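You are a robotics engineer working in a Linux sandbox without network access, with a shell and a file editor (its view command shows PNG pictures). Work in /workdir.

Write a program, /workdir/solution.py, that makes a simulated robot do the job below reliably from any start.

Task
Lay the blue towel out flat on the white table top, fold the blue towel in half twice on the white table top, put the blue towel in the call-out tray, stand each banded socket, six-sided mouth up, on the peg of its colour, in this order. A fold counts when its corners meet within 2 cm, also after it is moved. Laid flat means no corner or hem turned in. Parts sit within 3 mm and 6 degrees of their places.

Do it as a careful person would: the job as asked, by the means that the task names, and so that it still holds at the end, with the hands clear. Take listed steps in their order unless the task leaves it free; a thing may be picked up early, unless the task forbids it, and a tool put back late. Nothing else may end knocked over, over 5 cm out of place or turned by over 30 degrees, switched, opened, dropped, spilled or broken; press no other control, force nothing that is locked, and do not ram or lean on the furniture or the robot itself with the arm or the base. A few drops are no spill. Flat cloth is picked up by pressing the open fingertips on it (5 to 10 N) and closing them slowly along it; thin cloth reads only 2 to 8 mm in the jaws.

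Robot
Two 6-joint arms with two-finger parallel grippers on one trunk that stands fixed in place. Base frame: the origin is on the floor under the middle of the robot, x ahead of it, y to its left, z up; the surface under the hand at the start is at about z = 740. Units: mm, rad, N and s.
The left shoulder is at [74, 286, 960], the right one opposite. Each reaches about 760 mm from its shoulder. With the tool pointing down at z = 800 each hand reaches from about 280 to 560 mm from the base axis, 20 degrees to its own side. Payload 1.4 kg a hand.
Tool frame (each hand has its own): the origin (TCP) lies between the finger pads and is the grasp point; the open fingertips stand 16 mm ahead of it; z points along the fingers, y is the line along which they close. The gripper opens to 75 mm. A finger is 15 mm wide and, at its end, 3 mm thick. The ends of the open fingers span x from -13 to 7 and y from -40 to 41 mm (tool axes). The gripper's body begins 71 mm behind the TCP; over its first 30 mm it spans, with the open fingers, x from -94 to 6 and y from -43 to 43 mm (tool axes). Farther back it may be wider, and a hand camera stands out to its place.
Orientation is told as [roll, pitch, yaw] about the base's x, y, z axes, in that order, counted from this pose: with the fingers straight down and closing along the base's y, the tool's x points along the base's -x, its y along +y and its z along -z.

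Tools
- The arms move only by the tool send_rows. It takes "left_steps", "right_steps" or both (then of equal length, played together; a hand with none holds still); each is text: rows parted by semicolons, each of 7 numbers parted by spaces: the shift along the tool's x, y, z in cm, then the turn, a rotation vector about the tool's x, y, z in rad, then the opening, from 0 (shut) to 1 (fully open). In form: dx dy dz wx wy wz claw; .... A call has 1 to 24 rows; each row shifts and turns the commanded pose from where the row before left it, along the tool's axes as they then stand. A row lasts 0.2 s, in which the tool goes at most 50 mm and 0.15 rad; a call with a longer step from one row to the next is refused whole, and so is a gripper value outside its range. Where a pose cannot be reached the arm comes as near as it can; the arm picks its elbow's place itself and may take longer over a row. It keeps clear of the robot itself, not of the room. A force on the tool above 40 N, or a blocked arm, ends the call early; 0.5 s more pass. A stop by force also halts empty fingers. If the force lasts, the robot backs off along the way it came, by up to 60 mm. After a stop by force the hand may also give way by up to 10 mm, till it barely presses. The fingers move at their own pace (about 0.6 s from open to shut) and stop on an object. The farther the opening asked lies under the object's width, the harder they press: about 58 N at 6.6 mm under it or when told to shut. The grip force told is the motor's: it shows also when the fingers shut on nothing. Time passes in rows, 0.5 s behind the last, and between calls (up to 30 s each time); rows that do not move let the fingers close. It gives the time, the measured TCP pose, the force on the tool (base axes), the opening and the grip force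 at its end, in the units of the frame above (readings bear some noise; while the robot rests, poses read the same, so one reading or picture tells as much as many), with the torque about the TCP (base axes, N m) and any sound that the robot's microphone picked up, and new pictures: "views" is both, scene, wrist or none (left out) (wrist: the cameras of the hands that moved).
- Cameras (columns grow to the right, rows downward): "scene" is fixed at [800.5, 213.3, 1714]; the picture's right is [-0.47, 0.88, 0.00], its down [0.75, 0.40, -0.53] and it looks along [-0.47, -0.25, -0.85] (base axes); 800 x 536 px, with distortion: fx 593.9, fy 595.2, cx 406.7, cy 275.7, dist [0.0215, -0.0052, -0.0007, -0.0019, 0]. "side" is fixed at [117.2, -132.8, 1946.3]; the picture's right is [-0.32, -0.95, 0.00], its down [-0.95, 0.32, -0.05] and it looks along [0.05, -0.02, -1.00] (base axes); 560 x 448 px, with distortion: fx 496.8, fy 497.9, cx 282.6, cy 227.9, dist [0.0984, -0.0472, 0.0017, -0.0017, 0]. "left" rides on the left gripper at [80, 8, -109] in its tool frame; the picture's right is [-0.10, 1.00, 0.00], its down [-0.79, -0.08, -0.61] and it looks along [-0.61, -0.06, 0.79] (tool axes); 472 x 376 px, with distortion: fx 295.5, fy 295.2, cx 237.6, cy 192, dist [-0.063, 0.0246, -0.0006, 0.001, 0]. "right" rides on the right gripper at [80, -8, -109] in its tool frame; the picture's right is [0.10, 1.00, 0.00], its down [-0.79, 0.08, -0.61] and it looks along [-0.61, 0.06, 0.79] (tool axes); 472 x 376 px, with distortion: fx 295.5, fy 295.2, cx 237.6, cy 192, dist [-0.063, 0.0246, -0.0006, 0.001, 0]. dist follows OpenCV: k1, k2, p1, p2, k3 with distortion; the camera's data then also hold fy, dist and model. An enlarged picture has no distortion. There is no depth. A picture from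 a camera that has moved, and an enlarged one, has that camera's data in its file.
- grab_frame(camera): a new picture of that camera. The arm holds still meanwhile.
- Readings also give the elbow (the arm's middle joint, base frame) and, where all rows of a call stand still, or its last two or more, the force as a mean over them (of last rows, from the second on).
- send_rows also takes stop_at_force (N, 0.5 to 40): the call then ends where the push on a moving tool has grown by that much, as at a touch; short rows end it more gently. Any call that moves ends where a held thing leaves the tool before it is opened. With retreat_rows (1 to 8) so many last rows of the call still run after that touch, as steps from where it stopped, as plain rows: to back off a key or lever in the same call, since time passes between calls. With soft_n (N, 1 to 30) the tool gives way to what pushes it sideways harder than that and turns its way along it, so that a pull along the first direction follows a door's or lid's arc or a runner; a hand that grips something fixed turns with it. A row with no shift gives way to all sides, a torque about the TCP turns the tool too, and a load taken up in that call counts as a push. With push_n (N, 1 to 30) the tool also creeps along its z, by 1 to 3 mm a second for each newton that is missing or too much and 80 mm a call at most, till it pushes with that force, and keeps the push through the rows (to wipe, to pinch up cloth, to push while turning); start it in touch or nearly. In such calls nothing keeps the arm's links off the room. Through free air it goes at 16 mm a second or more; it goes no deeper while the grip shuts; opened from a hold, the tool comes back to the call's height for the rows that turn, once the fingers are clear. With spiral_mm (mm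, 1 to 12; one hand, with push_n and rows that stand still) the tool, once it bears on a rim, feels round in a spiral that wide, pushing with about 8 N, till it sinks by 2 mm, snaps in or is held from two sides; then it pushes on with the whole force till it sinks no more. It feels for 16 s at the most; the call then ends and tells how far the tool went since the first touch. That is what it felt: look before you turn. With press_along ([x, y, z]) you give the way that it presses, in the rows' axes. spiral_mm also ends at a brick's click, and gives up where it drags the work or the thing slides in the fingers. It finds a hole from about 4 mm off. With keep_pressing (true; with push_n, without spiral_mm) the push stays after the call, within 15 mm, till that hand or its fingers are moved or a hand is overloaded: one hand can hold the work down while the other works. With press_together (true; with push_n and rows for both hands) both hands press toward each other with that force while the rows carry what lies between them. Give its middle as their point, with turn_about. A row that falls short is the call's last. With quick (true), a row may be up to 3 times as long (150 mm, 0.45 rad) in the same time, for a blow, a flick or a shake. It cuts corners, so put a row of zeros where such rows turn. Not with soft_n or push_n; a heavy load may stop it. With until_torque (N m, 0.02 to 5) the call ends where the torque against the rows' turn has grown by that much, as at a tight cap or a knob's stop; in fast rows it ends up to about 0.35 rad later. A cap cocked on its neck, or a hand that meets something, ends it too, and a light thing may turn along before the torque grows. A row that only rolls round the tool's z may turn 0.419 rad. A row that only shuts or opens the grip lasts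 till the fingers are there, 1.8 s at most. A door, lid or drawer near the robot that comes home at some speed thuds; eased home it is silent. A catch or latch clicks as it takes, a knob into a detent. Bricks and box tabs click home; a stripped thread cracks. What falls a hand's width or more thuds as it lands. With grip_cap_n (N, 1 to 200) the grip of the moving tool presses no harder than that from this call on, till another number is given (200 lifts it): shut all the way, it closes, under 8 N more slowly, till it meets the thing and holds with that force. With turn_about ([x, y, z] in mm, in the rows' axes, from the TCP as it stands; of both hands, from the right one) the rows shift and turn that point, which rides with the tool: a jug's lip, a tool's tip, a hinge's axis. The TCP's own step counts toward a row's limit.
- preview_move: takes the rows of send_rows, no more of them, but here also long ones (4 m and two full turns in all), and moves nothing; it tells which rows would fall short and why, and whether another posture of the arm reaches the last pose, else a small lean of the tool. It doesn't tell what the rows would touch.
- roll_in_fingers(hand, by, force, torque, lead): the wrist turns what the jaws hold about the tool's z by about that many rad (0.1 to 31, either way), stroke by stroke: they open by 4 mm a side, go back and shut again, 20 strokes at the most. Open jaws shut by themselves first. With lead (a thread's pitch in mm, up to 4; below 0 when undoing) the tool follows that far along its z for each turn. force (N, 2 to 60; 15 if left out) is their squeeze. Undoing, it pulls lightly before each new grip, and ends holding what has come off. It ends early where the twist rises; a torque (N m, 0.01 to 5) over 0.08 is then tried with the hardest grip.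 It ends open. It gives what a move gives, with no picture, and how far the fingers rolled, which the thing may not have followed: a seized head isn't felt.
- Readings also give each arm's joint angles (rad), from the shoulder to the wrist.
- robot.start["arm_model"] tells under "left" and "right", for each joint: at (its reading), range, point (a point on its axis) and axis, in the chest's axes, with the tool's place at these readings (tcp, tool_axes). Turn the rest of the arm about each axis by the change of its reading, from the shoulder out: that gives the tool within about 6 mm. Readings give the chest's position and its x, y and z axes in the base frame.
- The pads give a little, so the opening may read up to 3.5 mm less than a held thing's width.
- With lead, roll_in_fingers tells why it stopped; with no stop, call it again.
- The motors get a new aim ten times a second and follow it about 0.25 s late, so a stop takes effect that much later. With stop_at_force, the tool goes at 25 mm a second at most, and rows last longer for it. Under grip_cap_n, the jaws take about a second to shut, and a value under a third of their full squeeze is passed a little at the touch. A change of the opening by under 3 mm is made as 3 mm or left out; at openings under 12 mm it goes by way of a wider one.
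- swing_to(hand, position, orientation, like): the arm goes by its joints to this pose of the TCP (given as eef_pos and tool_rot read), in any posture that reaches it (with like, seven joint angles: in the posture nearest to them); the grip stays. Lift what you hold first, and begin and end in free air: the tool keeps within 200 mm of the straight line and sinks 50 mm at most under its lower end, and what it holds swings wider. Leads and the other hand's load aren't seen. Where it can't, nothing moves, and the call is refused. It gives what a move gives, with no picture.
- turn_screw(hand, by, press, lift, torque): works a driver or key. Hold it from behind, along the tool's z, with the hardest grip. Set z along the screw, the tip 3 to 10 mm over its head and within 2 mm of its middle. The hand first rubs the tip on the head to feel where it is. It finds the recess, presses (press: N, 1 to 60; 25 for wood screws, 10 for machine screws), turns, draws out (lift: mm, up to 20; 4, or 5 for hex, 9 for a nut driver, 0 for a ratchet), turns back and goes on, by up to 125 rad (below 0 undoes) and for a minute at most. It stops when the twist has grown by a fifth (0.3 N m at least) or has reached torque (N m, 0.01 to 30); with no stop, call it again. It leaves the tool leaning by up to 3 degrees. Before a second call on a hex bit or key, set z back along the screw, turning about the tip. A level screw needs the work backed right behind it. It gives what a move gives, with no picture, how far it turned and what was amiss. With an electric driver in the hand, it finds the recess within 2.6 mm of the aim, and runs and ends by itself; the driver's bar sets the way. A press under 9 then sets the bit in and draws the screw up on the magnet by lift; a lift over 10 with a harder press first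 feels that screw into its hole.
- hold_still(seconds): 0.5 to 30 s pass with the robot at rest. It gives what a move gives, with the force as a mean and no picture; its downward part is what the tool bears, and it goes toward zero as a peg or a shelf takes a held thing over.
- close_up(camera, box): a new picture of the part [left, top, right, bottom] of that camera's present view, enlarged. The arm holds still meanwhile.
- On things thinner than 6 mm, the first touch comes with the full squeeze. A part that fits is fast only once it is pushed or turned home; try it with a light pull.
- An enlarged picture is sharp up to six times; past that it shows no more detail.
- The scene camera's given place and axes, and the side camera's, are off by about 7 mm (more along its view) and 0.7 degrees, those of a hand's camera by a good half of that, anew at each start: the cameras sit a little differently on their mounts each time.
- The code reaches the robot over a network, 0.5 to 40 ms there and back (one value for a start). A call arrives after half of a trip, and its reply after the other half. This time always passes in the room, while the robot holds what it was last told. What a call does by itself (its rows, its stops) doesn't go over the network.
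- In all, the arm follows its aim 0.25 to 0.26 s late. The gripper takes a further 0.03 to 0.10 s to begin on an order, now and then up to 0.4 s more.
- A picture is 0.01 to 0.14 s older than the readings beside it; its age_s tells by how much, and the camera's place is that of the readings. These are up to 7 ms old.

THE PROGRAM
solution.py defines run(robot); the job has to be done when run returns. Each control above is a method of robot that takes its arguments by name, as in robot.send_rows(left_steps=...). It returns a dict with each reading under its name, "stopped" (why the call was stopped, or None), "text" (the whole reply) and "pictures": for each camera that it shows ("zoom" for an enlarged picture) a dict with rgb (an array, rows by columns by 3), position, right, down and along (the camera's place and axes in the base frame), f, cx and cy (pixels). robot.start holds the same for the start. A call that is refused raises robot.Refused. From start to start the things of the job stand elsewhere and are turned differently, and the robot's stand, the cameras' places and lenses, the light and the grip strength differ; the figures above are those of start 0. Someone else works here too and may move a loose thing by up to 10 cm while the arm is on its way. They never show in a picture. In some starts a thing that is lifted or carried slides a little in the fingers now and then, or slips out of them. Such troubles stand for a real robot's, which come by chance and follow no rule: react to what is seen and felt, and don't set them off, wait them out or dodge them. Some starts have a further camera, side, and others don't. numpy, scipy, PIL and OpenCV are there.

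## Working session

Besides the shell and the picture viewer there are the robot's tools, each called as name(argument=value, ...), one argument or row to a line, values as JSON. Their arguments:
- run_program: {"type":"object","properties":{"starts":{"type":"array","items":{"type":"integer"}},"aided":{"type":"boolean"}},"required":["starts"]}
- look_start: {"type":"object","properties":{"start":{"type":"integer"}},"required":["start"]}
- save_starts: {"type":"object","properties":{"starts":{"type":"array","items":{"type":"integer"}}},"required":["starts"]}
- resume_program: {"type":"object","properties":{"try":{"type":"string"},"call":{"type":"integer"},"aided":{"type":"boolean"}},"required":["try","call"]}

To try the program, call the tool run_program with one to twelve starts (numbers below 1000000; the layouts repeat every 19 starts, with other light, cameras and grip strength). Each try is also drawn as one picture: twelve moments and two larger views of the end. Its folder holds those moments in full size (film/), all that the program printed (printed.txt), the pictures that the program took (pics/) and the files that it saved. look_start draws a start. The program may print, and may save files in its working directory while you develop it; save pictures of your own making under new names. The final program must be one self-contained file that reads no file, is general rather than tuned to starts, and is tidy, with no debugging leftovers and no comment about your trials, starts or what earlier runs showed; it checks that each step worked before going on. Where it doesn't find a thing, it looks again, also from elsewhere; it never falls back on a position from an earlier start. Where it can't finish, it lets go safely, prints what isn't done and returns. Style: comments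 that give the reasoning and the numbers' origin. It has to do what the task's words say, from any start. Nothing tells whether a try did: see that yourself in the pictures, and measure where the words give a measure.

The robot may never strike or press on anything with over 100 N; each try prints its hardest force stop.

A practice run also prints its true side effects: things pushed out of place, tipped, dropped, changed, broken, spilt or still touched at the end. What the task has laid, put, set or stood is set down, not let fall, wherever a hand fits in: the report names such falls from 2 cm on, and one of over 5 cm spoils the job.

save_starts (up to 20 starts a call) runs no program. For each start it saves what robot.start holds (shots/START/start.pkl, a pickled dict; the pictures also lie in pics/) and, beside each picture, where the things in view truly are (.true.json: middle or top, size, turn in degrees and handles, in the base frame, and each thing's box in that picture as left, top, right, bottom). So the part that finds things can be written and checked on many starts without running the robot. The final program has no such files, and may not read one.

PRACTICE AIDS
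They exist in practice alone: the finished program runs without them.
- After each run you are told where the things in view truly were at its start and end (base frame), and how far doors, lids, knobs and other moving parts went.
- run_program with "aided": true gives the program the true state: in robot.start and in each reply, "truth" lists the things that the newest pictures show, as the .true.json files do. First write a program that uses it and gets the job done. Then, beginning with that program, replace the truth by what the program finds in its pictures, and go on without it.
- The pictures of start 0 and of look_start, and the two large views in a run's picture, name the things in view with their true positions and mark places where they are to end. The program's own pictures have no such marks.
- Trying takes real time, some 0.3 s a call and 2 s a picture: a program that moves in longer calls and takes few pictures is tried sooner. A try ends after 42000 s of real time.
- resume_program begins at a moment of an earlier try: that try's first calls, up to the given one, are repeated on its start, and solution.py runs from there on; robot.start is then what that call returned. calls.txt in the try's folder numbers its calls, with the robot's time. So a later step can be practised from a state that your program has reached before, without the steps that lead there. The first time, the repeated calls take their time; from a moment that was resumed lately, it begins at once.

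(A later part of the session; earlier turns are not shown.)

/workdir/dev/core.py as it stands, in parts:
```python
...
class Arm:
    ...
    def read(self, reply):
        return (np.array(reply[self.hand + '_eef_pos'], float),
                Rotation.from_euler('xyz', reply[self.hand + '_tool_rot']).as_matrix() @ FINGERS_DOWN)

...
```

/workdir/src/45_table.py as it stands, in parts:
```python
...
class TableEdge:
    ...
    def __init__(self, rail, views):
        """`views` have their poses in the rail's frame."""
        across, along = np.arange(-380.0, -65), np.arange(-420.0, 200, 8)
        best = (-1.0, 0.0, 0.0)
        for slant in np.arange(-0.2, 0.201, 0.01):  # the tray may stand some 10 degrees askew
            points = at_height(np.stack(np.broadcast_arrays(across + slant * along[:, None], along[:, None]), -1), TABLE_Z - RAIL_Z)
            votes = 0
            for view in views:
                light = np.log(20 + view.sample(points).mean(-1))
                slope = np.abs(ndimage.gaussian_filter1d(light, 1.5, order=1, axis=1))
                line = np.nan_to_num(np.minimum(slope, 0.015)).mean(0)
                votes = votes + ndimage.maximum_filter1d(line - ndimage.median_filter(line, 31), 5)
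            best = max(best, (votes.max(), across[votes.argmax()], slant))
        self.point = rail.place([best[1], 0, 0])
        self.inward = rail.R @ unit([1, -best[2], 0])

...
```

```bash
cd /workdir && cat src/50_outline.py src/60_towel.py
```

```text
# ----------------------------------------------------------------------------------------------
# The towel's outline on the table
# ----------------------------------------------------------------------------------------------

TOWEL_LONG, TOWEL_SHORT = 420.0, 300.0  # measured on the flat towel
TOWEL_DIAGONAL = np.hypot(TOWEL_LONG, TOWEL_SHORT)
CLOTH_Z = TABLE_Z + 2.0


def blueness(view):
    """About 0.5 on the towel, 0.25 in its sheen and 0 on the table, whatever the colour cast."""
    r, g, b = np.moveaxis(np.log(cv2.GaussianBlur(view.rgb.astype(np.float32), (0, 0), 0.7) + 6), -1, 0)
    grey = (np.abs(b - r) < 0.35) & (np.abs(b - g) < 0.2) & (g > np.log(50))
    cast = [np.median(d[grey]) if grey.any() else 0.0 for d in (b - r, b - g)]
    return np.minimum(0.55 * (b - r - cast[0]), 1.2 * (b - g - cast[1]))


class Corner:
    """A point that juts out of the outline. `trust` tells how much it looks like a true corner."""

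    def __init__(self, point, sides, trust):
        self.point, self.sides, self.trust = point, sides, trust


class Outline:
    """The blue patch nearest to a place, as one view shows it on the table."""

    def __init__(self, view, near, half, tray, least_area=8000.0):
        self.view = view
        self.plan = Plan(at_height(near, CLOTH_Z), half, 1.0)
        points = self.plan.points()
        values = view.sample(points, blueness(view))
        blue = cv2.morphologyEx(np.uint8((np.nan_to_num(values) > 0.17) & ~tray(points)), cv2.MORPH_OPEN, np.ones((3, 3), np.uint8))
        patches = [c[:, 0] for c in cv2.findContours(blue, cv2.RETR_EXTERNAL, cv2.CHAIN_APPROX_NONE)[0]
                   if cv2.contourArea(c) > least_area]
        self.found = bool(patches)
        if not self.found:
            return
        patch = min(patches, key=lambda c: dist(self.plan.place(c), near).min())
        self.mask = cv2.fillPoly(np.zeros_like(blue), [patch], 1)
        self.depths = cv2.distanceTransform(np.pad(self.mask, 1), cv2.DIST_L2, 5)[1:-1, 1:-1]
        self.area = float(self.mask.sum())
        rim = self.plan.place(patch)
        length = np.r_[0, np.cumsum(dist(rim, np.roll(rim, -1, 0)))]
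        closed = np.vstack([rim, rim[:1]])
        self.rim = np.stack([np.interp(np.arange(0, length[-1], 1.05), length, c) for c in closed.T], 1)  # about 1 mm apart
        self.middle = self.plan.place(np.argwhere(self.mask).mean(0)[::-1])

    def depth(self, points):
        """How far inside the outline the points lie."""
        cells = self.plan.cells(points)
        return ndimage.map_coordinates(self.depths, [cells[..., 1], cells[..., 0]], order=1)

    def corners(self):
        """A true corner is a sharp right angle between straight hems; the end of a fold seldom is."""
        rim = ndimage.gaussian_filter1d(self.rim, 1.0, axis=0, mode='wrap')
        before, after = np.roll(rim, 22, 0) - rim, np.roll(rim, -22, 0) - rim
        angle = np.arccos(np.clip((before * after).sum(1) / np.linalg.norm(before, axis=1) / np.linalg.norm(after, axis=1), -1, 1))
        tips = np.flatnonzero((angle == ndimage.minimum_filter1d(angle, 35, mode='wrap')) & (angle < 2.5)
                              & (self.depth(rim + (before + after) / 3) > 0.5))
        corners = []
        for tip in tips:
            lines = [rim[(tip + way * np.arange(5, 36)) % len(rim)] for way in (-1, 1)]
            sides = [unit(line[-8:].mean(0) - line[:8].mean(0)) for line in lines]
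            bow = sum(np.cross(line - line.mean(0), side)[:, 2].std() for line, side in zip(lines, sides))
            along = np.linalg.lstsq(np.stack([sides[0], -sides[1]], 1), lines[1].mean(0) - lines[0].mean(0), rcond=None)[0]
            apex = lines[0].mean(0) + along[0] * sides[0]
            blunt = dist(apex, self.rim).min()
            skew = np.degrees(np.arcsin(np.clip(sides[0] @ sides[1], -1, 1)))
            trust = 1 / (1 + (skew / 14) ** 2 + (bow / 1.5) ** 2 + (blunt / 4) ** 2)
            corners.append(Corner(apex if blunt < 4 else rim[tip], sides, trust))
        return corners

    def rectangle(self, along):
        """Corners of the least rectangle round the outline: the first side runs nearest to `along`,
        and the third corner lies to the left of it."""
        box = at_height(cv2.boxPoints(cv2.minAreaRect(self.rim[:, :2].astype(np.float32))), CLOTH_Z)
        if np.cross(box[1] - box[0], box[2] - box[1])[2] < 0:
            box = box[::-1]
        return np.roll(box, -np.argmax([unit(b - a) @ along for a, b in zip(box, np.roll(box, -1, 0))]), 0)

    def pinch_spot(self, near, across, opening, inset, free):
        """The spot nearest to a point where both fingertips stand `inset` inside the cloth, or None."""
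        spots = Plan(at_height(near, CLOTH_Z), 100, 2.0).points().reshape(-1, 3)
        half = across * (opening + 3) / 2  # a fingertip is 3 mm thick
        spots = spots[np.minimum.reduce([self.depth(spots + k * half) for k in (-1, 0, 1)]) >= inset]
        spots = spots[free(spots - half) & free(spots + half)]
        return spots[dist(spots, near).argmin()] if len(spots) else None


# ----------------------------------------------------------------------------------------------
# Handling the towel
# ----------------------------------------------------------------------------------------------

PINCH_OPENING = 48.0  # the towel is stiff: between fingers much closer than 40 mm it does not buckle up
PINCH_FORCE = 7.0     # the task asks for 5 to 10 N
INSET = 8.0           # of the fingertips from the outline
CREST = INSET + (PINCH_OPENING + 3) / 2  # from the hem to the crest of the ridge that a pinch raises
HELD = CREST + PINCH_OPENING / 2         # from the hem to where the cloth leaves the fingers
SET_DOWN = 10.0       # height of the fingers' ends over the cloth's bed when they let go


class Towel:
    def __init__(self, shop):
        self.shop, self.rig = shop, shop.rig
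        self.middle = shop.lane.place(TOWEL_SHORT / 2, 100)
        self.random = np.random.default_rng(0)
        self.left_at, self.span = [], 0.0  # where the hands last let go, and how far apart they had come

    # ---- looking ----

    def survey(self):
        """The towel's outlines in the fixed cameras, the one seen most from above first."""
        rig, shop = self.rig, self.shop
        rig.park()
        for half in (340, 520):
            square = [self.middle + (x, y, 0) for x in (-half, half) for y in (-half, half)]
            views = [rig.look_at(name, square) for name in rig.fixed]
            outlines = [o for o in (Outline(view, self.middle, half + 100, shop.rail.covers) for view in views) if o.found]
            whole = [o for o in outlines if self.in_full_view(o)]
            if whole:
                break
        outlines = sorted(whole or outlines, key=lambda o: -unit(o.view.p - o.middle)[2])
        if not outlines:
            raise GiveUp('the towel was not found')
        self.middle = outlines[0].middle
        return outlines

    def in_full_view(self, outline):
        arms = np.vstack([self.rig.body(hand, *self.rig.pose(hand)) for hand in HANDS])
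        view, rim = outline.view, outline.rim[::10]
        sights = (rim - view.p) / np.linalg.norm(rim - view.p, axis=1, keepdims=True)
        return view.shows(rim, 3).all() and np.linalg.norm(np.cross(sights[:, None], arms - view.p), axis=-1).min() > 40

    # ---- pinching ----

    def holds(self, hand):
        return self.rig.jaws[hand] == 0 and self.rig.opening(hand) > 0.7  # empty jaws read 0, cloth 1.3 mm or more

    def plan_pinch(self, outline, hand, corner, yaw, inset=INSET):
        """Cost, spot and tool axes of the best pinch at a corner, or None if it is out of reach.

        The ridge should run along `yaw`, where the cloth will be pulled taut; it then leaves no pleat.
        """
        best = None
        for turn in (0, 0.25, -0.25, 0.5, -0.5, 0.8, -0.8, 1.2, -1.2, 1.57):
            across = toward(yaw + turn + np.pi / 2)
            spot = outline.pinch_spot(corner, across, PINCH_OPENING, inset, self.shop.free_for_fingers)
            for flip in (0, np.pi) if spot is not None else ():
                cost = dist(spot, corner) + 40 * abs(turn) + 8 * flip
                lean = None if best and cost >= best[0] else self.rig.least_lean(hand, spot, yaw + turn + flip)
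                if lean is not None and (best is None or cost + 25 * abs(lean) < best[0]):
                    best = cost + 25 * abs(lean), spot, aim(yaw + turn + flip, lean)
        return best

    def pinch(self, hand, corner, spot, R):
        """Takes the cloth at a corner. The hand's own camera settles the last millimetres."""
        rig = self.rig
        for opening, inset in ((PINCH_OPENING, INSET), (PINCH_OPENING + 8, INSET + 5)):
            rig.jaws[hand] = FULL_OPENING
            over = at_height(spot, TABLE_Z + 65)
            rig.move({hand: rig.way_to(hand, *rig.within_reach(hand, over, R))}, speed=240, rest=1)
            near = Outline(rig.look(hand), spot, 130, self.shop.rail.covers, least_area=1200)
            exact = near.pinch_spot(corner, R[:, 1], opening, inset, self.shop.free_for_fingers) if near.found else None
            if exact is None or dist(exact, spot) > 30:
                return False  # the towel no longer lies as it was seen
            if self.close_on(hand, exact, R, opening):
                return True
        return False

    def close_on(self, hand, spot, R, opening, bed=TABLE_Z):
        rig = self.rig
        rig.jaws[hand] = opening
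        rig.go(hand, at_height(spot, bed + 8), R, speed=120)
        press = dict(push_n=PINCH_FORCE, press_along=(R.T @ -UP).tolist())
        rig.set_jaws(hand, [opening] * 9, **press)
        rig.set_jaws(hand, list(np.linspace(opening, 0, 10)[1:]), **press)
        rig.set_jaws(hand, [0, 0], **press)
        self.carry({hand: [(at_height(rig.tip(hand), bed + 22), R)]}, speed=100)
        return self.holds(hand)

    def carry(self, paths, **options):
        """Moves hands that hold cloth. Tells whether they all still do."""
        while self.rig.move(paths, **options)['stopped'] and all(map(self.holds, paths)):
            # A ridge that settles in the jaws can pass for a loss and end the call; go on from there.
            passed = min(np.linalg.norm([pose[0] - self.rig.tip(hand) for pose in path], axis=1).argmin() for hand, path in paths.items())
            if 'left the tool' not in self.rig.reply['stopped']:
                break
            paths = {hand: path[passed:] for hand, path in paths.items()}
        return all(map(self.holds, paths))

    def let_go(self, hands, along=np.zeros(3)):
        """Opens the fingers. Moving by half the opening meanwhile keeps the trailing finger at rest."""
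        rig = self.rig
        rig.jaws.update({hand: PINCH_OPENING for hand in hands})
        rig.shift(hands, along * PINCH_OPENING / 2, speed=60, rest=2)
        rig.shift(hands, UP * 45, speed=120)

    def put_down(self):
        """Lowers whatever is still held to the lane, so that nothing falls."""
        hands = [hand for hand in HANDS if self.holds(hand)]
        self.rig.park([hand for hand in HANDS if hand not in hands])
        for hand in hands:
            tip, lane = self.rig.tip(hand), self.shop.lane
            if tip[2] > TABLE_Z + 60:
                side = np.clip((tip - lane.origin) @ lane.side, 40, TOWEL_LONG)
                tip = lane.place(HELD, side)
            self.carry({hand: self.rig.carry_poses(hand, [at_height(tip, CLOTH_Z + SET_DOWN)], yaw_of(self.rig.axes(hand)))}, speed=140)
            self.let_go([hand])

    # ---- laying out ----

    def lay_out(self):
        """Hangs the towel from two corners and draws it onto the table, till it lies flat.

        Each round bares the corners that hung lowest, so the next one finds a better pair.
        """
        for _ in range(14):
            outlines = self.survey()
            if self.lies_flat(outlines):
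                return outlines
            self.spread(outlines)
        raise GiveUp('the towel would not lie flat')

    def lies_flat(self, outlines):
        box = outlines[0].rectangle(-self.shop.lane.side)
        long, short = dist(box[0], box[1]), dist(box[1], box[2])
        blunt = dist(box[:, None], outlines[0].rim).min(1)
        print('flat? %.0f x %.0f area %.3f blunt %s' % (long, short, outlines[0].area / TOWEL_LONG / TOWEL_SHORT, fmt(blunt)))
        return outlines[0].area > 0.96 * TOWEL_LONG * TOWEL_SHORT and blunt.max() < 14 and long > short

    def likely_corners(self, outlines):
        """The first outline's corners. One that lies on the table is in the same place in all views."""
        corners = outlines[0].corners()
        for other in outlines[1:]:
            seconds = other.corners()
            for corner in corners:
                same = [c.trust for c in seconds if dist(c.point, corner.point) < 12]
                corner.trust = (corner.trust + max(same, default=0.0)) / 2
        return corners

    def pair_worth(self, a, b):
        """How likely the towel comes flatter when hung from these two corners."""
        apart, line = dist(a.point, b.point), unit(b.point - a.point)
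        worth = (0.15 + a.trust) * (0.15 + b.trust) * min(apart / TOWEL_LONG, 1) ** 2
        # The hem of a true corner points at its neighbour.
        aimed = max(a.trust * max(side @ line for side in a.sides) ** 8, b.trust * max(-side @ line for side in b.sides) ** 8)
        worth *= 1 + 3 * aimed if apart < TOWEL_LONG + 25 else 0.5
        again = [any(dist(c.point, place) < 70 for place in self.left_at) for c in (a, b)]
        if abs(self.span - TOWEL_LONG) > 45:  # what was held last was no long hem
            worth *= (0.5, 1.0, 0.1)[sum(again)]
        return worth * self.random.uniform(0.85, 1.15)

    def spread(self, outlines):
        rig, outline = self.rig, outlines[0]
        corners = self.likely_corners(outlines)
        pairs = [(self.pair_worth(a, b), a, b) for a in corners for b in corners
                 if dist(a.point, b.point) > 150 and unit(b.point - a.point) @ unit(self.shop.lane.side + 0.6 * self.shop.lane.out) > 0]
        for worth, a, b in sorted(pairs, key=lambda pair: -pair[0]):
            yaw = heading(b.point - a.point)
            grips = {hand: self.plan_pinch(outline, hand, c.point, yaw) for hand, c in zip(HANDS, (a, b))}
            print('pair %.3f' % worth, fmt(a.point[:2]), '%.2f' % a.trust, fmt(b.point[:2]), '%.2f' % b.trust, [g and '%.0f' % g[0] for g in grips.values()])
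            if grips['left'] is None:
                if self.bring_over(outline, a):
                    return
            elif grips['right'] and rig.arms_apart({hand: grip[1:] for hand, grip in grips.items()}):
                if not (all(self.pinch(hand, c.point, *grips[hand][1:]) for hand, c in zip(HANDS, (a, b))) and self.hang_and_lay()):
                    self.put_down()
                return
        self.bring_over(outline, max(corners, key=lambda c: c.trust))

    def bring_over(self, outline, corner):
        """The right hand draws a corner to where the left hand can take it."""
        goal = self.shop.lane.place(110, 40, SET_DOWN)
        grip = self.plan_pinch(outline, 'right', corner.point, heading(corner.point - goal))
        if grip is None:
            return False
        if self.pinch('right', corner.point, *grip[1:]):
            way = [self.rig.tip('right') + UP * 50, goal + UP * 60, goal]
            self.carry({'right': self.rig.carry_poses('right', way, yaw_of(grip[2]))}, speed=140)
            self.put_down()
        self.left_at, self.span = [], 0.0
        return True

    def stretch(self):
        """The right hand creeps away till the cloth is taut. The push is told beyond the joints'
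        friction, which would set off a stop by force at once."""
        rig, span = self.rig, 0.0
        while all(map(self.holds, HANDS)):
            line = rig.tip('right') - rig.tip('left')
            if np.linalg.norm(line) < span + 20 or np.linalg.norm(line) > TOWEL_DIAGONAL:
                return np.linalg.norm(line)
            span = np.linalg.norm(line)
            rig.set_jaws('right', [0] * 16, push_n=4.0, press_along=(rig.axes('right').T @ unit(line)).tolist())
        return None

    def hang_and_lay(self):
        rig, lane = self.rig, self.shop.lane
        line = rig.tip('right') - rig.tip('left')
        yaws = {hand: yaw_of(rig.axes(hand)) + wrap(heading(lane.side) - heading(line)) for hand in HANDS}

        def poses(span, way):
            return {hand: rig.carry_poses(hand, [lane.place(out, 15 + side, up) for out, up in way], yaws[hand])
                    for hand, side in zip(HANDS, (0, span))}

        far, high = TOWEL_SHORT + 20, 330.0
        hung = poses(np.linalg.norm(line) - 10, [(far, high), (HELD, SET_DOWN)])
        if not self.carry({hand: [rig.within_reach(hand, at_height(rig.tip(hand), TABLE_Z + 190), rig.axes(hand)), hung[hand][0]]
                           for hand in HANDS}, speed=170):
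            return False
        span = self.stretch()
        if span is None:
            return False
        self.span = span + 2 * INSET
        print('span %.0f' % self.span); true_corners()
        # The lower hem has to touch before the hands draw back, or the towel ends in a pleat.
        drop = min(TOWEL_LONG * TOWEL_SHORT / max(self.span, TOWEL_LONG * 0.9) - HELD + 10, high)
        way = [(far, drop + 25)] + list(np.linspace((far - 25, drop - 15), (HELD + 20, SET_DOWN + 15), 4)) + [(HELD, SET_DOWN)]
        if not self.carry(poses(span - 6, way), speed=130):
            return False
        self.left_at = [rig.tip(hand) for hand in HANDS]
        self.let_go(HANDS, -lane.out)
        self.middle = lane.place(TOWEL_SHORT / 2, span / 2)
        return True
```

```bash
cd /workdir && cat src/80_job.py dev/debug.py dev/p11.py dev/off.py dev/t9.py dev/t8.py build.sh dev/m.py
```

```text
# ----------------------------------------------------------------------------------------------
# The job
# ----------------------------------------------------------------------------------------------

class Shop:
    """What is known of the workplace: the tray, the table's edge, the sockets and the towel's lane."""

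    def __init__(self, rig, calibration):
        self.rig, self.rail = rig, calibration.rail
        self.edge = TableEdge(self.rail, [fitted for name, _, fitted, _ in calibration.sightings if name in HANDS]
                              + [self.rail.seen_from(view) for view in rig.fixed.values()])
        self.sockets = {}
        self.lane = None
        rig.ground = self.ground

    def gap(self, points):
        """Distance on the table to the tray or the nearest socket's side."""
        gaps = [self.rail.tray_gap(points)] + [dist(points, place) - 14 for place in self.sockets.values()]
        return np.min(gaps, 0)

    def ground(self, points):
        return TABLE_Z + 31.0 * (self.gap(points) < 25)  # sockets are 30 mm high, the tray 28

    def free_for_fingers(self, points):
        return (self.gap(points) > 20) & (self.edge.depth(points) > 8)


# ---- dev only ----
import time, pickle
np.set_printoptions(suppress=True, linewidth=200)
def fmt(a, n=0):
    a = np.round(np.asarray(a, float), n)
    return str((a.astype(int) if n == 0 else a).tolist()).replace(' ', '')
import builtins
_log = open('log.txt', 'w') if __name__ != 'offline' else None
def print(*a, loud=False, **k):
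    builtins.print(*a, file=_log, flush=True, **k)
    if loud: builtins.print(*a, **k)
class Dbg:
    cal = None
    truth = {}; n = 0; verbose = True; views = []; t0 = time.time(); rig = None
_call = Rig.call
def _dcall(self, control, **a):
    t = time.time(); r = _call(self, control, **a); Dbg.n += 1; Dbg.rig = self
    for th in r.get('truth') or []:
        Dbg.truth[th['name'] + ('_bay' if th['name'] == 'call-out tray' and 'top' in th else '')] = th
    if control == 'send_rows' and (Dbg.verbose or r['stopped']):
        hs = [h for h in HANDS if h + '_steps' in a]
        print('  #%d t%.0f' % (Dbg.n, r['clock']), 'r%d' % (a[hs[0] + '_steps'].count(';') + 1), ' | '.join('%s %s F%s o%.1f g%.0f' % (h[0], fmt(self.tip(h)), fmt(r[h + '_force']), r[h + '_opening'], r[h + '_gripper_force']) for h in hs), (r['stopped'] or '')[:110])
    return r
Rig.call = _dcall
def _keep(f):
    def g(self, name, *a):
        v = f(self, name, *a)
        Dbg.views.append(dict(n=Dbg.n, name=name, p=v.p, R=v.R, pic={k: x for k, x in v.picture.items() if k != 'rgb'}, poses={h: self.pose(h) for h in HANDS}, truth=dict(Dbg.truth), corners=true_corners(False) if Dbg.cal and Dbg.cal.rail and 'call-out tray_bay' in Dbg.truth else None, opening={h: self.opening(h) for h in HANDS}))
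        v.n = Dbg.n; cv2.imwrite('v%03d_%s.png' % (Dbg.n, name), v.rgb[..., ::-1])
        pickle.dump(Dbg.views, open('views.pkl', 'wb'))
        return v
    return g
Rig.look = _keep(Rig.look); Rig.look_at = _keep(Rig.look_at)
def true_corners(show=True):
    t = Dbg.truth.get('blue towel')
    if t is None: return None
    c = mine(t['own_corners'])
    if show: print('     towel', fmt(c), t['lies_open'], 'top', t['top_z'])
    return c
def mine(p):
    T = Dbg.truth['call-out tray_bay']; Q = rot([0, 0, np.radians(T['yaw'] + 90)])
    return Dbg.cal.rail.place((np.asarray(p, float) - T['top']) @ Q + BAY_CENTRE)
_ci = Calibration.__init__
def _dci(self, rig):
    _ci(self, rig); Dbg.cal = self
    for th in rig.robot.start.get('truth') or []:
        Dbg.truth[th['name'] + ('_bay' if th['name'] == 'call-out tray' and 'top' in th else '')] = th
Calibration.__init__ = _dci
def save_state(rig, cal, **more):
    pickle.dump(dict(arms={h: (a.error, a.mount) for h, a in rig.arms.items()}, fixed={n: (v.picture, v.p, v.R) for n, v in rig.fixed.items()},
        lenses={n: v.picture for n, v in rig.lenses.items()}, rail=(*cal.rail.origin[:2], cal.rail.yaw), truth=Dbg.truth, **more), open('state.pkl', 'wb'))
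def load_state(robot, path, n=0):
    s = pickle.load(open(path, 'rb'))
    rig = Rig.__new__(Rig); rig.robot = robot; rig.reply = robot.start; rig.arms = {}
    for h in HANDS:
        a = Arm.__new__(Arm); a.hand = h; a.error, a.mount = s['arms'][h]; rig.arms[h] = a
    rig.fixed = {n: View(*v) for n, v in s['fixed'].items()}; rig.lenses = {n: View(p) for n, p in s['lenses'].items()}
    if robot.start is not None and 'left_opening' in robot.start:
        rig.jaws = {h: 0.0 if robot.start[h + '_gripper_force'] > 3 else robot.start[h + '_opening'] for h in HANDS}
    Dbg.truth.update(s.get('truth', {})); cal = Calibration(rig); cal.rail = Rail(*s['rail']); Dbg.n = n; Dbg.rig = rig
    pickle.dump(s, open('state.pkl', 'wb'))
    return rig, cal, s
def true_sockets(): return {k.split()[0]: mine(t['centre']) for k, t in Dbg.truth.items() if 'socket' in k}
_sv = Towel.survey
def _dsv(self):
    o = _sv(self); print('survey at', Dbg.n, len(o)); true_corners(); return o
Towel.survey = _dsv
def run(robot):
    rig = Rig(robot); cal = Calibration(rig); Dbg.verbose = False
    cal.run(); shop = Shop(rig, cal); shop.sockets = true_sockets()
    shop.lane = Lane(shop.rail, shop.edge, shop.sockets.values())
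    save_state(rig, cal, edge=vars(shop.edge), lane=vars(shop.lane), sockets=shop.sockets); print('calibrated at', Dbg.n)
    print('edge', fmt(shop.rail.local(shop.edge.point)), fmt(shop.rail.R.T @ shop.edge.inward, 2), 'lane', fmt(shop.lane.origin), fmt(shop.lane.out, 2))
    Dbg.verbose = True
    t = Towel(shop)
    for k in range(4):
        o = t.survey()
        if t.lies_flat(o): break
        t.spread(o)
    else: t.lies_flat(t.survey())
import sys, pickle, glob, json
sys.path.insert(0, '/workdir/dev')
from core import *
np.set_printoptions(suppress=True, linewidth=200, precision=1)
def fmt(a, n=0):
    a = np.round(np.asarray(a, float), n)
    return str((a.astype(int) if n == 0 else a).tolist()).replace(' ', '')
def views(run):
    out = {}
    for d in pickle.load(open('/workdir/runs/%s/views.pkl' % run, 'rb')):
        pic = dict(d['pic']); im = cv2.imread('/workdir/runs/%s/v%03d_%s.png' % (run, d['n'], d['name']))
        if im is None: continue
        pic['rgb'] = im[..., ::-1].copy()
        v = View(pic, d['p'], d['R']); v.d = d; v.name = d['name']; v.n = d['n']; out[d['n']] = v
    return out
def start(n): return pickle.load(open('/workdir/shots/%d/start.pkl' % n, 'rb'))
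def save(name, rgb): cv2.imwrite('/workdir/tmp/' + name, np.clip(np.nan_to_num(rgb), 0, 255).astype(np.uint8)[..., ::-1])
from off import *
import time
class R0:
    fixed={}
    def joints(s,n): return None
for run in ('010_start11','009_start7','009_start1','008_start5','008_start8'):
    try: V=views(run)
    except Exception as e: print(run,e); continue
    sc,rail=search_rail(V[2],[450,0,0],700,np.radians(np.arange(-180,180,5)))
    _,rail=search_rail(V[2],rail.origin,30,rail.yaw+np.radians(np.arange(-4,5)))
    cal=Calibration(R0()); cal.rail=rail
    for n,v in V.items():
        if 2<n<30 and v.name in HANDS: cal.add(v.name,v)
    t=time.time()
    e=TableEdge(rail,[s[2] for s in cal.sightings]+[rail.seen_from(V[2])]); t1=time.time()
    l=Lane(rail,e,[])
    print(run,fmt(rail.local(e.point)),fmt(rail.R.T@e.inward,2),'lane',fmt(l.origin),'%.0f'%np.degrees(heading(l.out)),'%.1f %.1f'%(t1-t,time.time()-t1))
from off import *
import sys
def draw(v, near, size=380, half=300):
    o=Outline(v,near,450,lambda p:np.zeros(p.shape[:-1],bool))
    if not o.found: return np.zeros((size,size,3))
    pl=Plan(at_height(o.middle,742),half,2*half/(size-1)); im=np.ascontiguousarray(np.nan_to_num(v.sample(pl.points())).astype(np.uint8))
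    cv2.polylines(im,[np.int32(pl.cells(o.rim)*8)],True,(255,255,0),1,cv2.LINE_AA,3)
    for c in o.corners():
        q=tuple(np.int32(pl.cells(c.point))); cv2.circle(im,q,int(2+8*c.trust),(255,0,0),1); cv2.putText(im,'%d'%(10*c.trust),(q[0]+6,q[1]-4),0,0.4,(255,255,255))
    if v.d['corners'] is not None:
        for c in v.d['corners']: cv2.drawMarker(im,tuple(np.int32(pl.cells(v.on_level(v.pixels(c),742)))),(0,255,0),cv2.MARKER_TILTED_CROSS,6)
    im=np.ascontiguousarray(np.rot90(im[::-1],1))
    return im
def sheet(ims, cols, name='a.png'):
    ims=ims+[np.zeros_like(ims[0])]*(-len(ims)%cols)
    save(name,np.vstack([np.hstack(ims[k:k+cols]) for k in range(0,len(ims),cols)]))
if __name__=='__main__':
    ims=[]
    for run in ('010_start2','010_start12','010_start15','013_start15'):
        for n,v in views(run).items():
            if v.name in ('side','scene') and n>29 and v.d['truth']['blue towel']['top_z']<850:
                im=draw(v,v.d['corners'].mean(0),half=260); cv2.putText(im,'%s %d %s'%(run[9:],n,v.name),(2,12),0,0.4,(255,255,0)); ims.append(im)
    sheet(ims[:20],5)
#!/bin/bash
# build.sh            -> final program;  build.sh dev/x.py -> with debug hooks and that run()
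cd /workdir
if [ -z "$1" ]; then cat src/[0-9]*.py > solution.py; else cat src/[0-9]*.py dev/debug.py "$@" > solution.py; fi
python3 -c "import ast;ast.parse(open('solution.py').read())"
cat src/[0-9]*.py > dev/core.py
#!/usr/bin/env python3
"""montage: m.py out cols width files..."""
import sys, os
from PIL import Image, ImageDraw
out, cols, w = sys.argv[1], int(sys.argv[2]), int(sys.argv[3])
ims = [(f, Image.open(f).convert('RGB')) for f in sys.argv[4:]]
ims = [(f, i.resize((w, int(i.height * w / i.width)), Image.LANCZOS)) for f, i in ims]
rows = [ims[k:k + cols] for k in range(0, len(ims), cols)]
H = [max(i.height for _, i in r) for r in rows]
W = Image.new('RGB', (w * cols, sum(H))); d = ImageDraw.Draw(W); y = 0
for r, h in zip(rows, H):
    for k, (f, i) in enumerate(r):
        W.paste(i, (k * w, y)); t = os.path.basename(f)[:-4]
        d.rectangle([k * w, y, k * w + 6 * len(t) + 4, y + 11], fill=(0, 0, 0)); d.text((k * w + 2, y), t, fill=(255, 255, 0))
    y += h
W.save(out)
```

```bash
cd /workdir && python3 - <<'E'
s=open('src/45_table.py').read()
s=s.replace("np.arange(-380.0, -65), np.arange(-420.0, 200, 8)","np.arange(-380.0, -80), np.arange(-420.0, 200, 8)")
s=s.replace("""            best = max(best, (votes.max(), across[votes.argmax()], slant))""","""            votes = votes * (np.abs(across - across.mean()) < 130)  # the filters fail at the ends
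            best = max(best, (votes.max(), across[votes.argmax()], slant))""")
open('src/45_table.py','w').write(s)
E
./build.sh dev/p11.py && cd dev && python3 t9.py
```

```text
010_start11 [-194,0,0] [1.0,-0.0,0.0] lane [195,170,742] 0 0.8 0.0
009_start7 [-196,0,0] [1.0,-0.0,0.0] lane [195,-180,742] 3 1.1 0.0
009_start1 [-194,0,0] [1.0,-0.0,0.0] lane [195,-130,742] 0 1.1 0.0
008_start5 [-193,0,0] [1.0,-0.0,0.0] lane [195,-230,742] 9 0.9 0.0
008_start8 [-195,0,0] [1.0,0.01,0.0] lane [195,-120,742] 3 1.2 0.0
```

run_program(
  starts=[0,2,3,4,5,8,11,17],
  aided=true,
)

```text
start 0: the program ran to its end; ended at 163 s after 88 calls; force stops 0; side effects: none; picture: runs/015_start0/film.png
truly, at the start (base frame, mm): blue towel middle [450.0, -269.0, 765.0], its own corners [[493.0, -145.0, 741.0], [457.0, -258.0, 741.0], [417.0, -411.0, 742.0], [390.0, -253.0, 741.0]], 21% lying open; white table top top [500.0, -470.0, 740.0], turned 90.0 degrees; call-out tray top [479.0, 80.0, 744.0], turned -90.0 degrees; red banded socket middle [203.0, -159.0, 755.0], turned -57.0 degrees; blue banded socket middle [264.0, 17.0, 755.0], turned 99.0 degrees; green banded socket middle [253.0, -31.0, 755.0], turned -4.0 degrees; yellow banded socket middle [247.0, -96.0, 755.0], turned -84.0 degrees; purple banded socket middle [213.0, 262.0, 755.0], turned 42.0 degrees; orange banded socket middle [261.0, 158.0, 755.0], turned -83.0 degrees; white banded socket middle [242.0, 60.0, 755.0], turned -63.0 degrees; black banded socket middle [262.0, 109.0, 755.0], turned 71.0 degrees; pink banded socket middle [190.0, 132.0, 755.0], turned -86.0 degrees; call-out tray middle [445.0, 80.0, 754.0], turned -90.0 degrees; guide plate middle [276.0, 425.0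, 748.0], turned -90.0 degrees
truly, at the end (base frame, mm): blue towel middle [273.0, -166.0, 764.0], its own corners [[332.0, -71.0, 788.0], [335.0, -144.0, 747.0], [304.0, -131.0, 751.0], [324.0, -166.0, 742.0]], 15% lying open; white table top top [500.0, -470.0, 740.0], turned 90.0 degrees; call-out tray top [479.0, 80.0, 744.0], turned -90.0 degrees; red banded socket middle [203.0, -159.0, 755.0], turned -57.0 degrees; blue banded socket middle [264.0, 17.0, 755.0], turned 99.0 degrees; green banded socket middle [253.0, -31.0, 755.0], turned -4.0 degrees; yellow banded socket middle [247.0, -96.0, 755.0], turned -84.0 degrees; purple banded socket middle [213.0, 262.0, 755.0], turned 42.0 degrees; orange banded socket middle [261.0, 158.0, 755.0], turned -83.0 degrees; white banded socket middle [242.0, 60.0, 755.0], turned -63.0 degrees; black banded socket middle [262.0, 109.0, 755.0], turned 71.0 degrees; pink banded socket middle [190.0, 132.0, 755.0], turned -86.0 degrees; spring retainer middle [225.0, 627.0, 744.0], turned -90.0 degrees; rocker arm middle [254.0, 555.0, 745.0], turned -90.0 degrees; rocker arm middle [254.0, 503.0, 745.0], turned -90.0 degrees; cover nut middle [290.0, 638.0, 745.0], turned -90.0 degrees

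start 2: the program ran to its end; ended at 249 s after 115 calls; force stops 0; side effects: none; picture: runs/015_start2/film.png
truly, at the start (base frame, mm): blue towel middle [380.0, 92.0, 767.0], its own corners [[462.0, 195.0, 753.0], [400.0, 82.0, 741.0], [299.0, -4.0, 742.0], [324.0, 102.0, 741.0]], 16% lying open; white table top top [500.0, -170.0, 740.0], turned 90.0 degrees; call-out tray top [479.0, 380.0, 744.0], turned -90.0 degrees; red banded socket middle [196.0, 151.0, 755.0], turned 7.0 degrees; blue banded socket middle [246.0, 448.0, 755.0], turned 126.0 degrees; green banded socket middle [198.0, 424.0, 755.0], turned -66.0 degrees; yellow banded socket middle [247.0, 384.0, 755.0], turned -179.0 degrees; purple banded socket middle [266.0, 524.0, 755.0], turned -11.0 degrees; orange banded socket middle [204.0, 477.0, 755.0], turned -163.0 degrees; white banded socket middle [264.0, 282.0, 755.0], turned -129.0 degrees; black banded socket middle [192.0, 309.0, 755.0], turned 75.0 degrees; pink banded socket middle [246.0, 113.0, 755.0], turned -145.0 degrees; call-out tray middle [445.0, 380.0, 754.0], turned -90.0 degrees
truly, at the end (base frame, mm): blue towel middle [297.0, -209.0, 745.0], its own corners [[272.0, 31.0, 749.0], [322.0, -104.0, 741.0], [339.0, -378.0, 741.0], [273.0, -398.0, 750.0]], 39% lying open; white table top top [500.0, -170.0, 740.0], turned 90.0 degrees; call-out tray top [479.0, 380.0, 744.0], turned -90.0 degrees; red banded socket middle [196.0, 151.0, 755.0], turned 7.0 degrees; blue banded socket middle [246.0, 448.0, 755.0], turned 126.0 degrees; green banded socket middle [198.0, 424.0, 755.0], turned -66.0 degrees; yellow banded socket middle [247.0, 384.0, 755.0], turned -179.0 degrees; purple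 banded socket middle [266.0, 524.0, 755.0], turned -11.0 degrees; orange banded socket middle [204.0, 477.0, 755.0], turned -163.0 degrees; white banded socket middle [264.0, 282.0, 755.0], turned -129.0 degrees; black banded socket middle [192.0, 309.0, 755.0], turned 75.0 degrees; pink banded socket middle [246.0, 113.0, 755.0], turned -145.0 degrees; folded orange t-shirt middle [371.0, -739.0, 769.0], turned -89.0 degrees; folded orange t-shirt middle [388.0, -734.0, 749.0], turned -91.0 degrees

start 3: the program ran to its end; ended at 157 s after 93 calls; force stops 0; side effects: none; picture: runs/015_start3/film.png
truly, at the start (base frame, mm): blue towel middle [349.0, -270.0, 767.0], its own corners [[464.0, -217.0, 744.0], [346.0, -264.0, 741.0], [215.0, -301.0, 746.0], [365.0, -208.0, 744.0]], 19% lying open; white table top top [304.0, -474.0, 740.0], turned 45.0 degrees; call-out tray top [678.0, -70.0, 744.0], turned -135.0 degrees; red banded socket middle [345.0, 3.0, 755.0], turned -80.0 degrees; blue banded socket middle [443.0, -1.0, 755.0], turned 161.0 degrees; green banded socket middle [470.0, 32.0, 755.0], turned 156.0 degrees; yellow banded socket middle [523.0, 68.0, 755.0], turned 75.0 degrees; purple banded socket middle [385.0, 51.0, 755.0], turned 124.0 degrees; orange banded socket middle [580.0, 205.0, 755.0], turned -145.0 degrees; white banded socket middle [621.0, 240.0, 755.0], turned -111.0 degrees; black banded socket middle [549.0, 114.0, 755.0], turned -153.0 degrees; pink banded socket middle [533.0, 174.0, 755.0], turned -161.0 degrees
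truly, at the end (base frame, mm): blue towel middle [326.0, -258.0, 757.0], its own corners [[470.0, -225.0, 749.0], [351.0, -275.0, 741.0], [182.0, -278.0, 741.0], [317.0, -238.0, 741.0]], 23% lying open; white table top top [304.0, -474.0, 740.0], turned 45.0 degrees; call-out tray top [678.0, -70.0, 744.0], turned -135.0 degrees; red banded socket middle [345.0, 3.0, 755.0], turned -80.0 degrees; blue banded socket middle [443.0, -1.0, 755.0], turned 161.0 degrees; green banded socket middle [470.0, 32.0, 755.0], turned 156.0 degrees; yellow banded socket middle [523.0, 68.0, 755.0], turned 75.0 degrees; purple banded socket middle [385.0, 51.0, 755.0], turned 124.0 degrees; orange banded socket middle [580.0, 205.0, 755.0], turned -145.0 degrees; white banded socket middle [621.0, 240.0, 755.0], turned -111.0 degrees; black banded socket middle [549.0, 114.0, 755.0], turned -153.0 degrees; pink banded socket middle [533.0, 174.0, 755.0], turned -161.0 degrees

start 4: the program ran to its end; ended at 244 s after 123 calls; force stops 0; side effects: none; picture: runs/015_start4/film.png
truly, at the start (base frame, mm): blue towel middle [380.0, 97.0, 768.0], its own corners [[454.0, 202.0, 741.0], [396.0, 142.0, 741.0], [325.0, -29.0, 741.0], [334.0, 147.0, 741.0]], 18% lying open; white table top top [500.0, -170.0, 740.0], turned 90.0 degrees; call-out tray top [479.0, 380.0, 744.0], turned -90.0 degrees; red banded socket middle [276.0, 334.0, 755.0], turned 119.0 degrees; blue banded socket middle [195.0, 447.0, 755.0], turned -139.0 degrees; green banded socket middle [250.0, 545.0, 755.0], turned 67.0 degrees; yellow banded socket middle [189.0, 522.0, 755.0], turned -25.0 degrees; purple banded socket middle [280.0, 279.0, 755.0], turned -138.0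 degrees; orange banded socket middle [253.0, 83.0, 755.0], turned 83.0 degrees; white banded socket middle [270.0, 443.0, 755.0], turned 101.0 degrees; black banded socket middle [212.0, 318.0, 755.0], turned -84.0 degrees; pink banded socket middle [200.0, 257.0, 755.0], turned -56.0 degrees; call-out tray middle [445.0, 380.0, 754.0], turned -90.0 degrees; guide plate middle [276.0, 725.0, 748.0], turned -90.0 degrees
truly, at the end (base frame, mm): blue towel middle [318.0, -249.0, 743.0], its own corners [[236.0, 3.0, 741.0], [455.0, -133.0, 742.0], [316.0, -504.0, 745.0], [447.0, -338.0, 741.0]], 57% lying open; white table top top [500.0, -170.0, 740.0], turned 90.0 degrees; call-out tray top [479.0, 380.0, 744.0], turned -90.0 degrees; red banded socket middle [276.0, 334.0, 755.0], turned 119.0 degrees; blue banded socket middle [195.0, 447.0, 755.0], turned -139.0 degrees; green banded socket middle [250.0, 545.0, 755.0], turned 67.0 degrees; yellow banded socket middle [189.0, 522.0, 755.0], turned -25.0 degrees; purple banded socket middle [280.0, 279.0, 755.0], turned -138.0 degrees; orange banded socket middle [253.0, 83.0, 755.0], turned 83.0 degrees; white banded socket middle [270.0, 443.0, 755.0], turned 101.0 degrees; black banded socket middle [212.0, 318.0, 755.0], turned -84.0 degrees; pink banded socket middle [200.0, 257.0, 755.0], turned -56.0 degrees; guide plate middle [276.0, 725.0, 748.0], turned -90.0 degrees; folded orange t-shirt middle [371.0, -739.0, 769.0], turned -89.0 degrees; folded orange t-shirt middle [388.0, -734.0, 749.0], turned -91.0 degrees

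start 5: the program ran to its end; ended at 192 s after 97 calls; force stops 0; side effects: none; picture: runs/015_start5/film.png
truly, at the start (base frame, mm): blue towel middle [336.0, -342.0, 767.0], its own corners [[467.0, -307.0, 747.0], [353.0, -331.0, 741.0], [210.0, -360.0, 741.0], [279.0, -274.0, 741.0]], 17% lying open; white table top top [304.0, -545.0, 740.0], turned 45.0 degrees; call-out tray top [678.0, -141.0, 744.0], turned -135.0 degrees; red banded socket middle [553.0, 61.0, 755.0], turned -154.0 degrees; blue banded socket middle [471.0, -11.0, 755.0], turned -113.0 degrees; green banded socket middle [590.0, 155.0, 755.0], turned 116.0 degrees; yellow banded socket middle [518.0, 34.0, 755.0], turned -24.0 degrees; purple banded socket middle [450.0, 35.0, 755.0], turned 6.0 degrees; orange banded socket middle [547.0, 113.0, 755.0], turned 176.0 degrees; white banded socket middle [410.0, -40.0, 755.0], turned 108.0 degrees; black banded socket middle [384.0, -80.0, 755.0], turned -65.0 degrees; pink banded socket middle [602.0, 74.0, 755.0], turned -143.0 degrees; call-out tray middle [654.0, -117.0, 754.0], turned -135.0 degrees
truly, at the end (base frame, mm): blue towel middle [332.0, -290.0, 757.0], its own corners [[439.0, -386.0, 743.0], [379.0, -286.0, 741.0], [256.0, -333.0, 759.0], [315.0, -245.0, 741.0]], 19% lying open; white table top top [304.0, -545.0, 740.0], turned 45.0 degrees; call-out tray top [678.0, -141.0, 744.0], turned -135.0 degrees; red banded socket middle [553.0, 61.0, 755.0], turned -154.0 degrees; blue banded socket middle [471.0, -11.0, 755.0], turned -113.0 degrees; green banded socket middle [590.0, 155.0, 755.0], turned 116.0 degrees; yellow banded socket middle [518.0, 34.0, 755.0], turned -24.0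 degrees; purple banded socket middle [450.0, 35.0, 755.0], turned 6.0 degrees; orange banded socket middle [547.0, 113.0, 755.0], turned 176.0 degrees; white banded socket middle [410.0, -40.0, 755.0], turned 108.0 degrees; black banded socket middle [384.0, -80.0, 755.0], turned -65.0 degrees; pink banded socket middle [602.0, 74.0, 755.0], turned -143.0 degrees; folded orange t-shirt middle [-190.0, -855.0, 769.0], turned -134.0 degrees; folded orange t-shirt middle [-174.0, -864.0, 749.0], turned -136.0 degrees

start 8: the program ran to its end; ended at 160 s after 88 calls; force stops 0; side effects: none; picture: runs/015_start8/film.png
truly, at the start (base frame, mm): blue towel middle [369.0, -294.0, 766.0], its own corners [[452.0, -183.0, 750.0], [400.0, -260.0, 741.0], [307.0, -410.0, 743.0], [291.0, -250.0, 741.0]], 21% lying open; white table top top [500.0, -470.0, 740.0], turned 90.0 degrees; call-out tray top [479.0, 80.0, 744.0], turned -90.0 degrees; red banded socket middle [274.0, -65.0, 755.0], turned -108.0 degrees; blue banded socket middle [248.0, -102.0, 755.0], turned -54.0 degrees; green banded socket middle [271.0, 199.0, 755.0], turned -170.0 degrees; yellow banded socket middle [279.0, 133.0, 755.0], turned -177.0 degrees; purple banded socket middle [241.0, -177.0, 755.0], turned 36.0 degrees; orange banded socket middle [200.0, 219.0, 755.0], turned -30.0 degrees; white banded socket middle [224.0, -25.0, 755.0], turned 0.0 degrees; black banded socket middle [199.0, 87.0, 755.0], turned -76.0 degrees; pink banded socket middle [265.0, 81.0, 755.0], turned -36.0 degrees; call-out tray middle [445.0, 80.0, 754.0], turned -90.0 degrees
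truly, at the end (base frame, mm): blue towel middle [277.0, -183.0, 760.0], its own corners [[292.0, -114.0, 760.0], [338.0, -166.0, 741.0], [225.0, -120.0, 745.0], [348.0, -105.0, 747.0]], 16% lying open; white table top top [500.0, -470.0, 740.0], turned 90.0 degrees; call-out tray top [479.0, 80.0, 744.0], turned -90.0 degrees; red banded socket middle [274.0, -65.0, 755.0], turned -108.0 degrees; blue banded socket middle [248.0, -102.0, 755.0], turned -54.0 degrees; green banded socket middle [271.0, 199.0, 755.0], turned -170.0 degrees; yellow banded socket middle [279.0, 133.0, 755.0], turned -177.0 degrees; purple banded socket middle [228.0, -164.0, 755.0], turned 88.0 degrees; orange banded socket middle [200.0, 219.0, 755.0], turned -30.0 degrees; white banded socket middle [224.0, -25.0, 755.0], turned 0.0 degrees; black banded socket middle [199.0, 87.0, 755.0], turned -76.0 degrees; pink banded socket middle [265.0, 81.0, 755.0], turned -36.0 degrees; spring retainer middle [225.0, 627.0, 744.0], turned -90.0 degrees; rocker arm middle [254.0, 555.0, 745.0], turned -90.0 degrees; rocker arm middle [254.0, 503.0, 745.0], turned -90.0 degrees; cover nut middle [290.0, 638.0, 745.0], turned -90.0 degrees

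start 11: the program ran to its end; ended at 171 s after 94 calls; force stops 0; side effects: none; picture: runs/015_start11/film.png
truly, at the start (base frame, mm): blue towel middle [380.0, 81.0, 762.0], its own corners [[442.0, 212.0, 750.0], [391.0, 98.0, 741.0], [326.0, -54.0, 742.0], [319.0, 144.0, 741.0]], 26% lying open; white table top top [500.0, -170.0, 740.0], turned 90.0 degrees; call-out tray top [479.0, 380.0, 744.0], turned -90.0 degrees; red banded socket middle [186.0, 226.0, 755.0], turned 98.0 degrees; blue banded socket middle [188.0, 301.0, 755.0], turned -37.0 degrees; green banded socket middle [267.0, 415.0, 755.0], turned -116.0 degrees; yellow banded socket middle [253.0, 507.0, 755.0], turned -16.0 degrees; purple banded socket middle [233.0, 207.0, 755.0], turned -58.0 degrees; orange banded socket middle [184.0, 567.0, 755.0], turned -99.0 degrees; white banded socket middle [208.0, 497.0, 755.0], turned -42.0 degrees; black banded socket middle [271.0, 333.0, 755.0], turned -57.0 degrees; pink banded socket middle [261.0, 458.0, 755.0], turned -102.0 degrees; call-out tray middle [445.0, 380.0, 754.0], turned -90.0 degrees
truly, at the end (base frame, mm): blue towel middle [357.0, 69.0, 759.0], its own corners [[472.0, 134.0, 746.0], [386.0, 68.0, 741.0], [247.0, 27.0, 757.0], [351.0, 113.0, 741.0]], 23% lying open; white table top top [500.0, -170.0, 740.0], turned 90.0 degrees; call-out tray top [479.0, 380.0, 744.0], turned -90.0 degrees; red banded socket middle [186.0, 226.0, 755.0], turned 98.0 degrees; blue banded socket middle [188.0, 301.0, 755.0], turned -37.0 degrees; green banded socket middle [267.0, 415.0, 755.0], turned -116.0 degrees; yellow banded socket middle [253.0, 507.0, 755.0], turned -16.0 degrees; purple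 banded socket middle [233.0, 207.0, 755.0], turned -58.0 degrees; orange banded socket middle [184.0, 567.0, 755.0], turned -99.0 degrees; white banded socket middle [208.0, 497.0, 755.0], turned -42.0 degrees; black banded socket middle [271.0, 333.0, 755.0], turned -57.0 degrees; pink banded socket middle [261.0, 458.0, 755.0], turned -102.0 degrees; guide plate middle [276.0, 725.0, 748.0], turned -90.0 degrees; rocker arm middle [254.0, 803.0, 745.0], turned -90.0 degrees; folded orange t-shirt middle [371.0, -739.0, 769.0], turned -89.0 degrees; folded orange t-shirt middle [388.0, -734.0, 749.0], turned -91.0 degrees

start 17: the program ran to its end; ended at 187 s after 92 calls; force stops 0; side effects: none; picture: runs/015_start17/film.png
truly, at the start (base frame, mm): blue towel middle [382.0, -293.0, 764.0], its own corners [[462.0, -197.0, 751.0], [392.0, -272.0, 741.0], [321.0, -413.0, 741.0], [302.0, -257.0, 741.0]], 20% lying open; white table top top [500.0, -470.0, 740.0], turned 90.0 degrees; call-out tray top [479.0, 80.0, 744.0], turned -90.0 degrees; red banded socket middle [253.0, 41.0, 755.0], turned -97.0 degrees; blue banded socket middle [278.0, -74.0, 755.0], turned 67.0 degrees; green banded socket middle [230.0, 132.0, 755.0], turned 171.0 degrees; yellow banded socket middle [274.0, -8.0, 755.0], turned 77.0 degrees; purple banded socket middle [225.0, -157.0, 755.0], turned 81.0 degrees; orange banded socket middle [199.0, 216.0, 755.0], turned -63.0 degrees; white banded socket middle [270.0, 86.0, 755.0], turned -98.0 degrees; black banded socket middle [190.0, 113.0, 755.0], turned -104.0 degrees; pink banded socket middle [250.0, 256.0, 755.0], turned -133.0 degrees; call-out tray middle [445.0, 80.0, 754.0], turned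 -90.0 degrees
truly, at the end (base frame, mm): blue towel middle [279.0, -222.0, 763.0], its own corners [[338.0, -159.0, 741.0], [310.0, -231.0, 741.0], [253.0, -248.0, 741.0], [293.0, -178.0, 741.0]], 14% lying open; white table top top [500.0, -470.0, 740.0], turned 90.0 degrees; call-out tray top [479.0, 80.0, 744.0], turned -90.0 degrees; red banded socket middle [253.0, 41.0, 755.0], turned -97.0 degrees; blue banded socket middle [278.0, -74.0, 755.0], turned 67.0 degrees; green banded socket middle [230.0, 132.0, 755.0], turned 171.0 degrees; yellow banded socket middle [274.0, -8.0, 755.0], turned 77.0 degrees; purple banded socket middle [225.0, -157.0, 755.0], turned 81.0 degrees; orange banded socket middle [199.0, 216.0, 755.0], turned -63.0 degrees; white banded socket middle [270.0, 86.0, 755.0], turned -98.0 degrees; black banded socket middle [190.0, 113.0, 755.0], turned -104.0 degrees; pink banded socket middle [250.0, 256.0, 755.0], turned -133.0 degrees; rocker arm middle [254.0, 555.0, 745.0], turned -90.0 degrees; rocker arm middle [254.0, 503.0, 745.0], turned -90.0 degrees; cover nut middle [290.0, 638.0, 745.0], turned -90.0 degrees; guide plate middle [276.0, 425.0, 748.0], turned -90.0 degrees
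```

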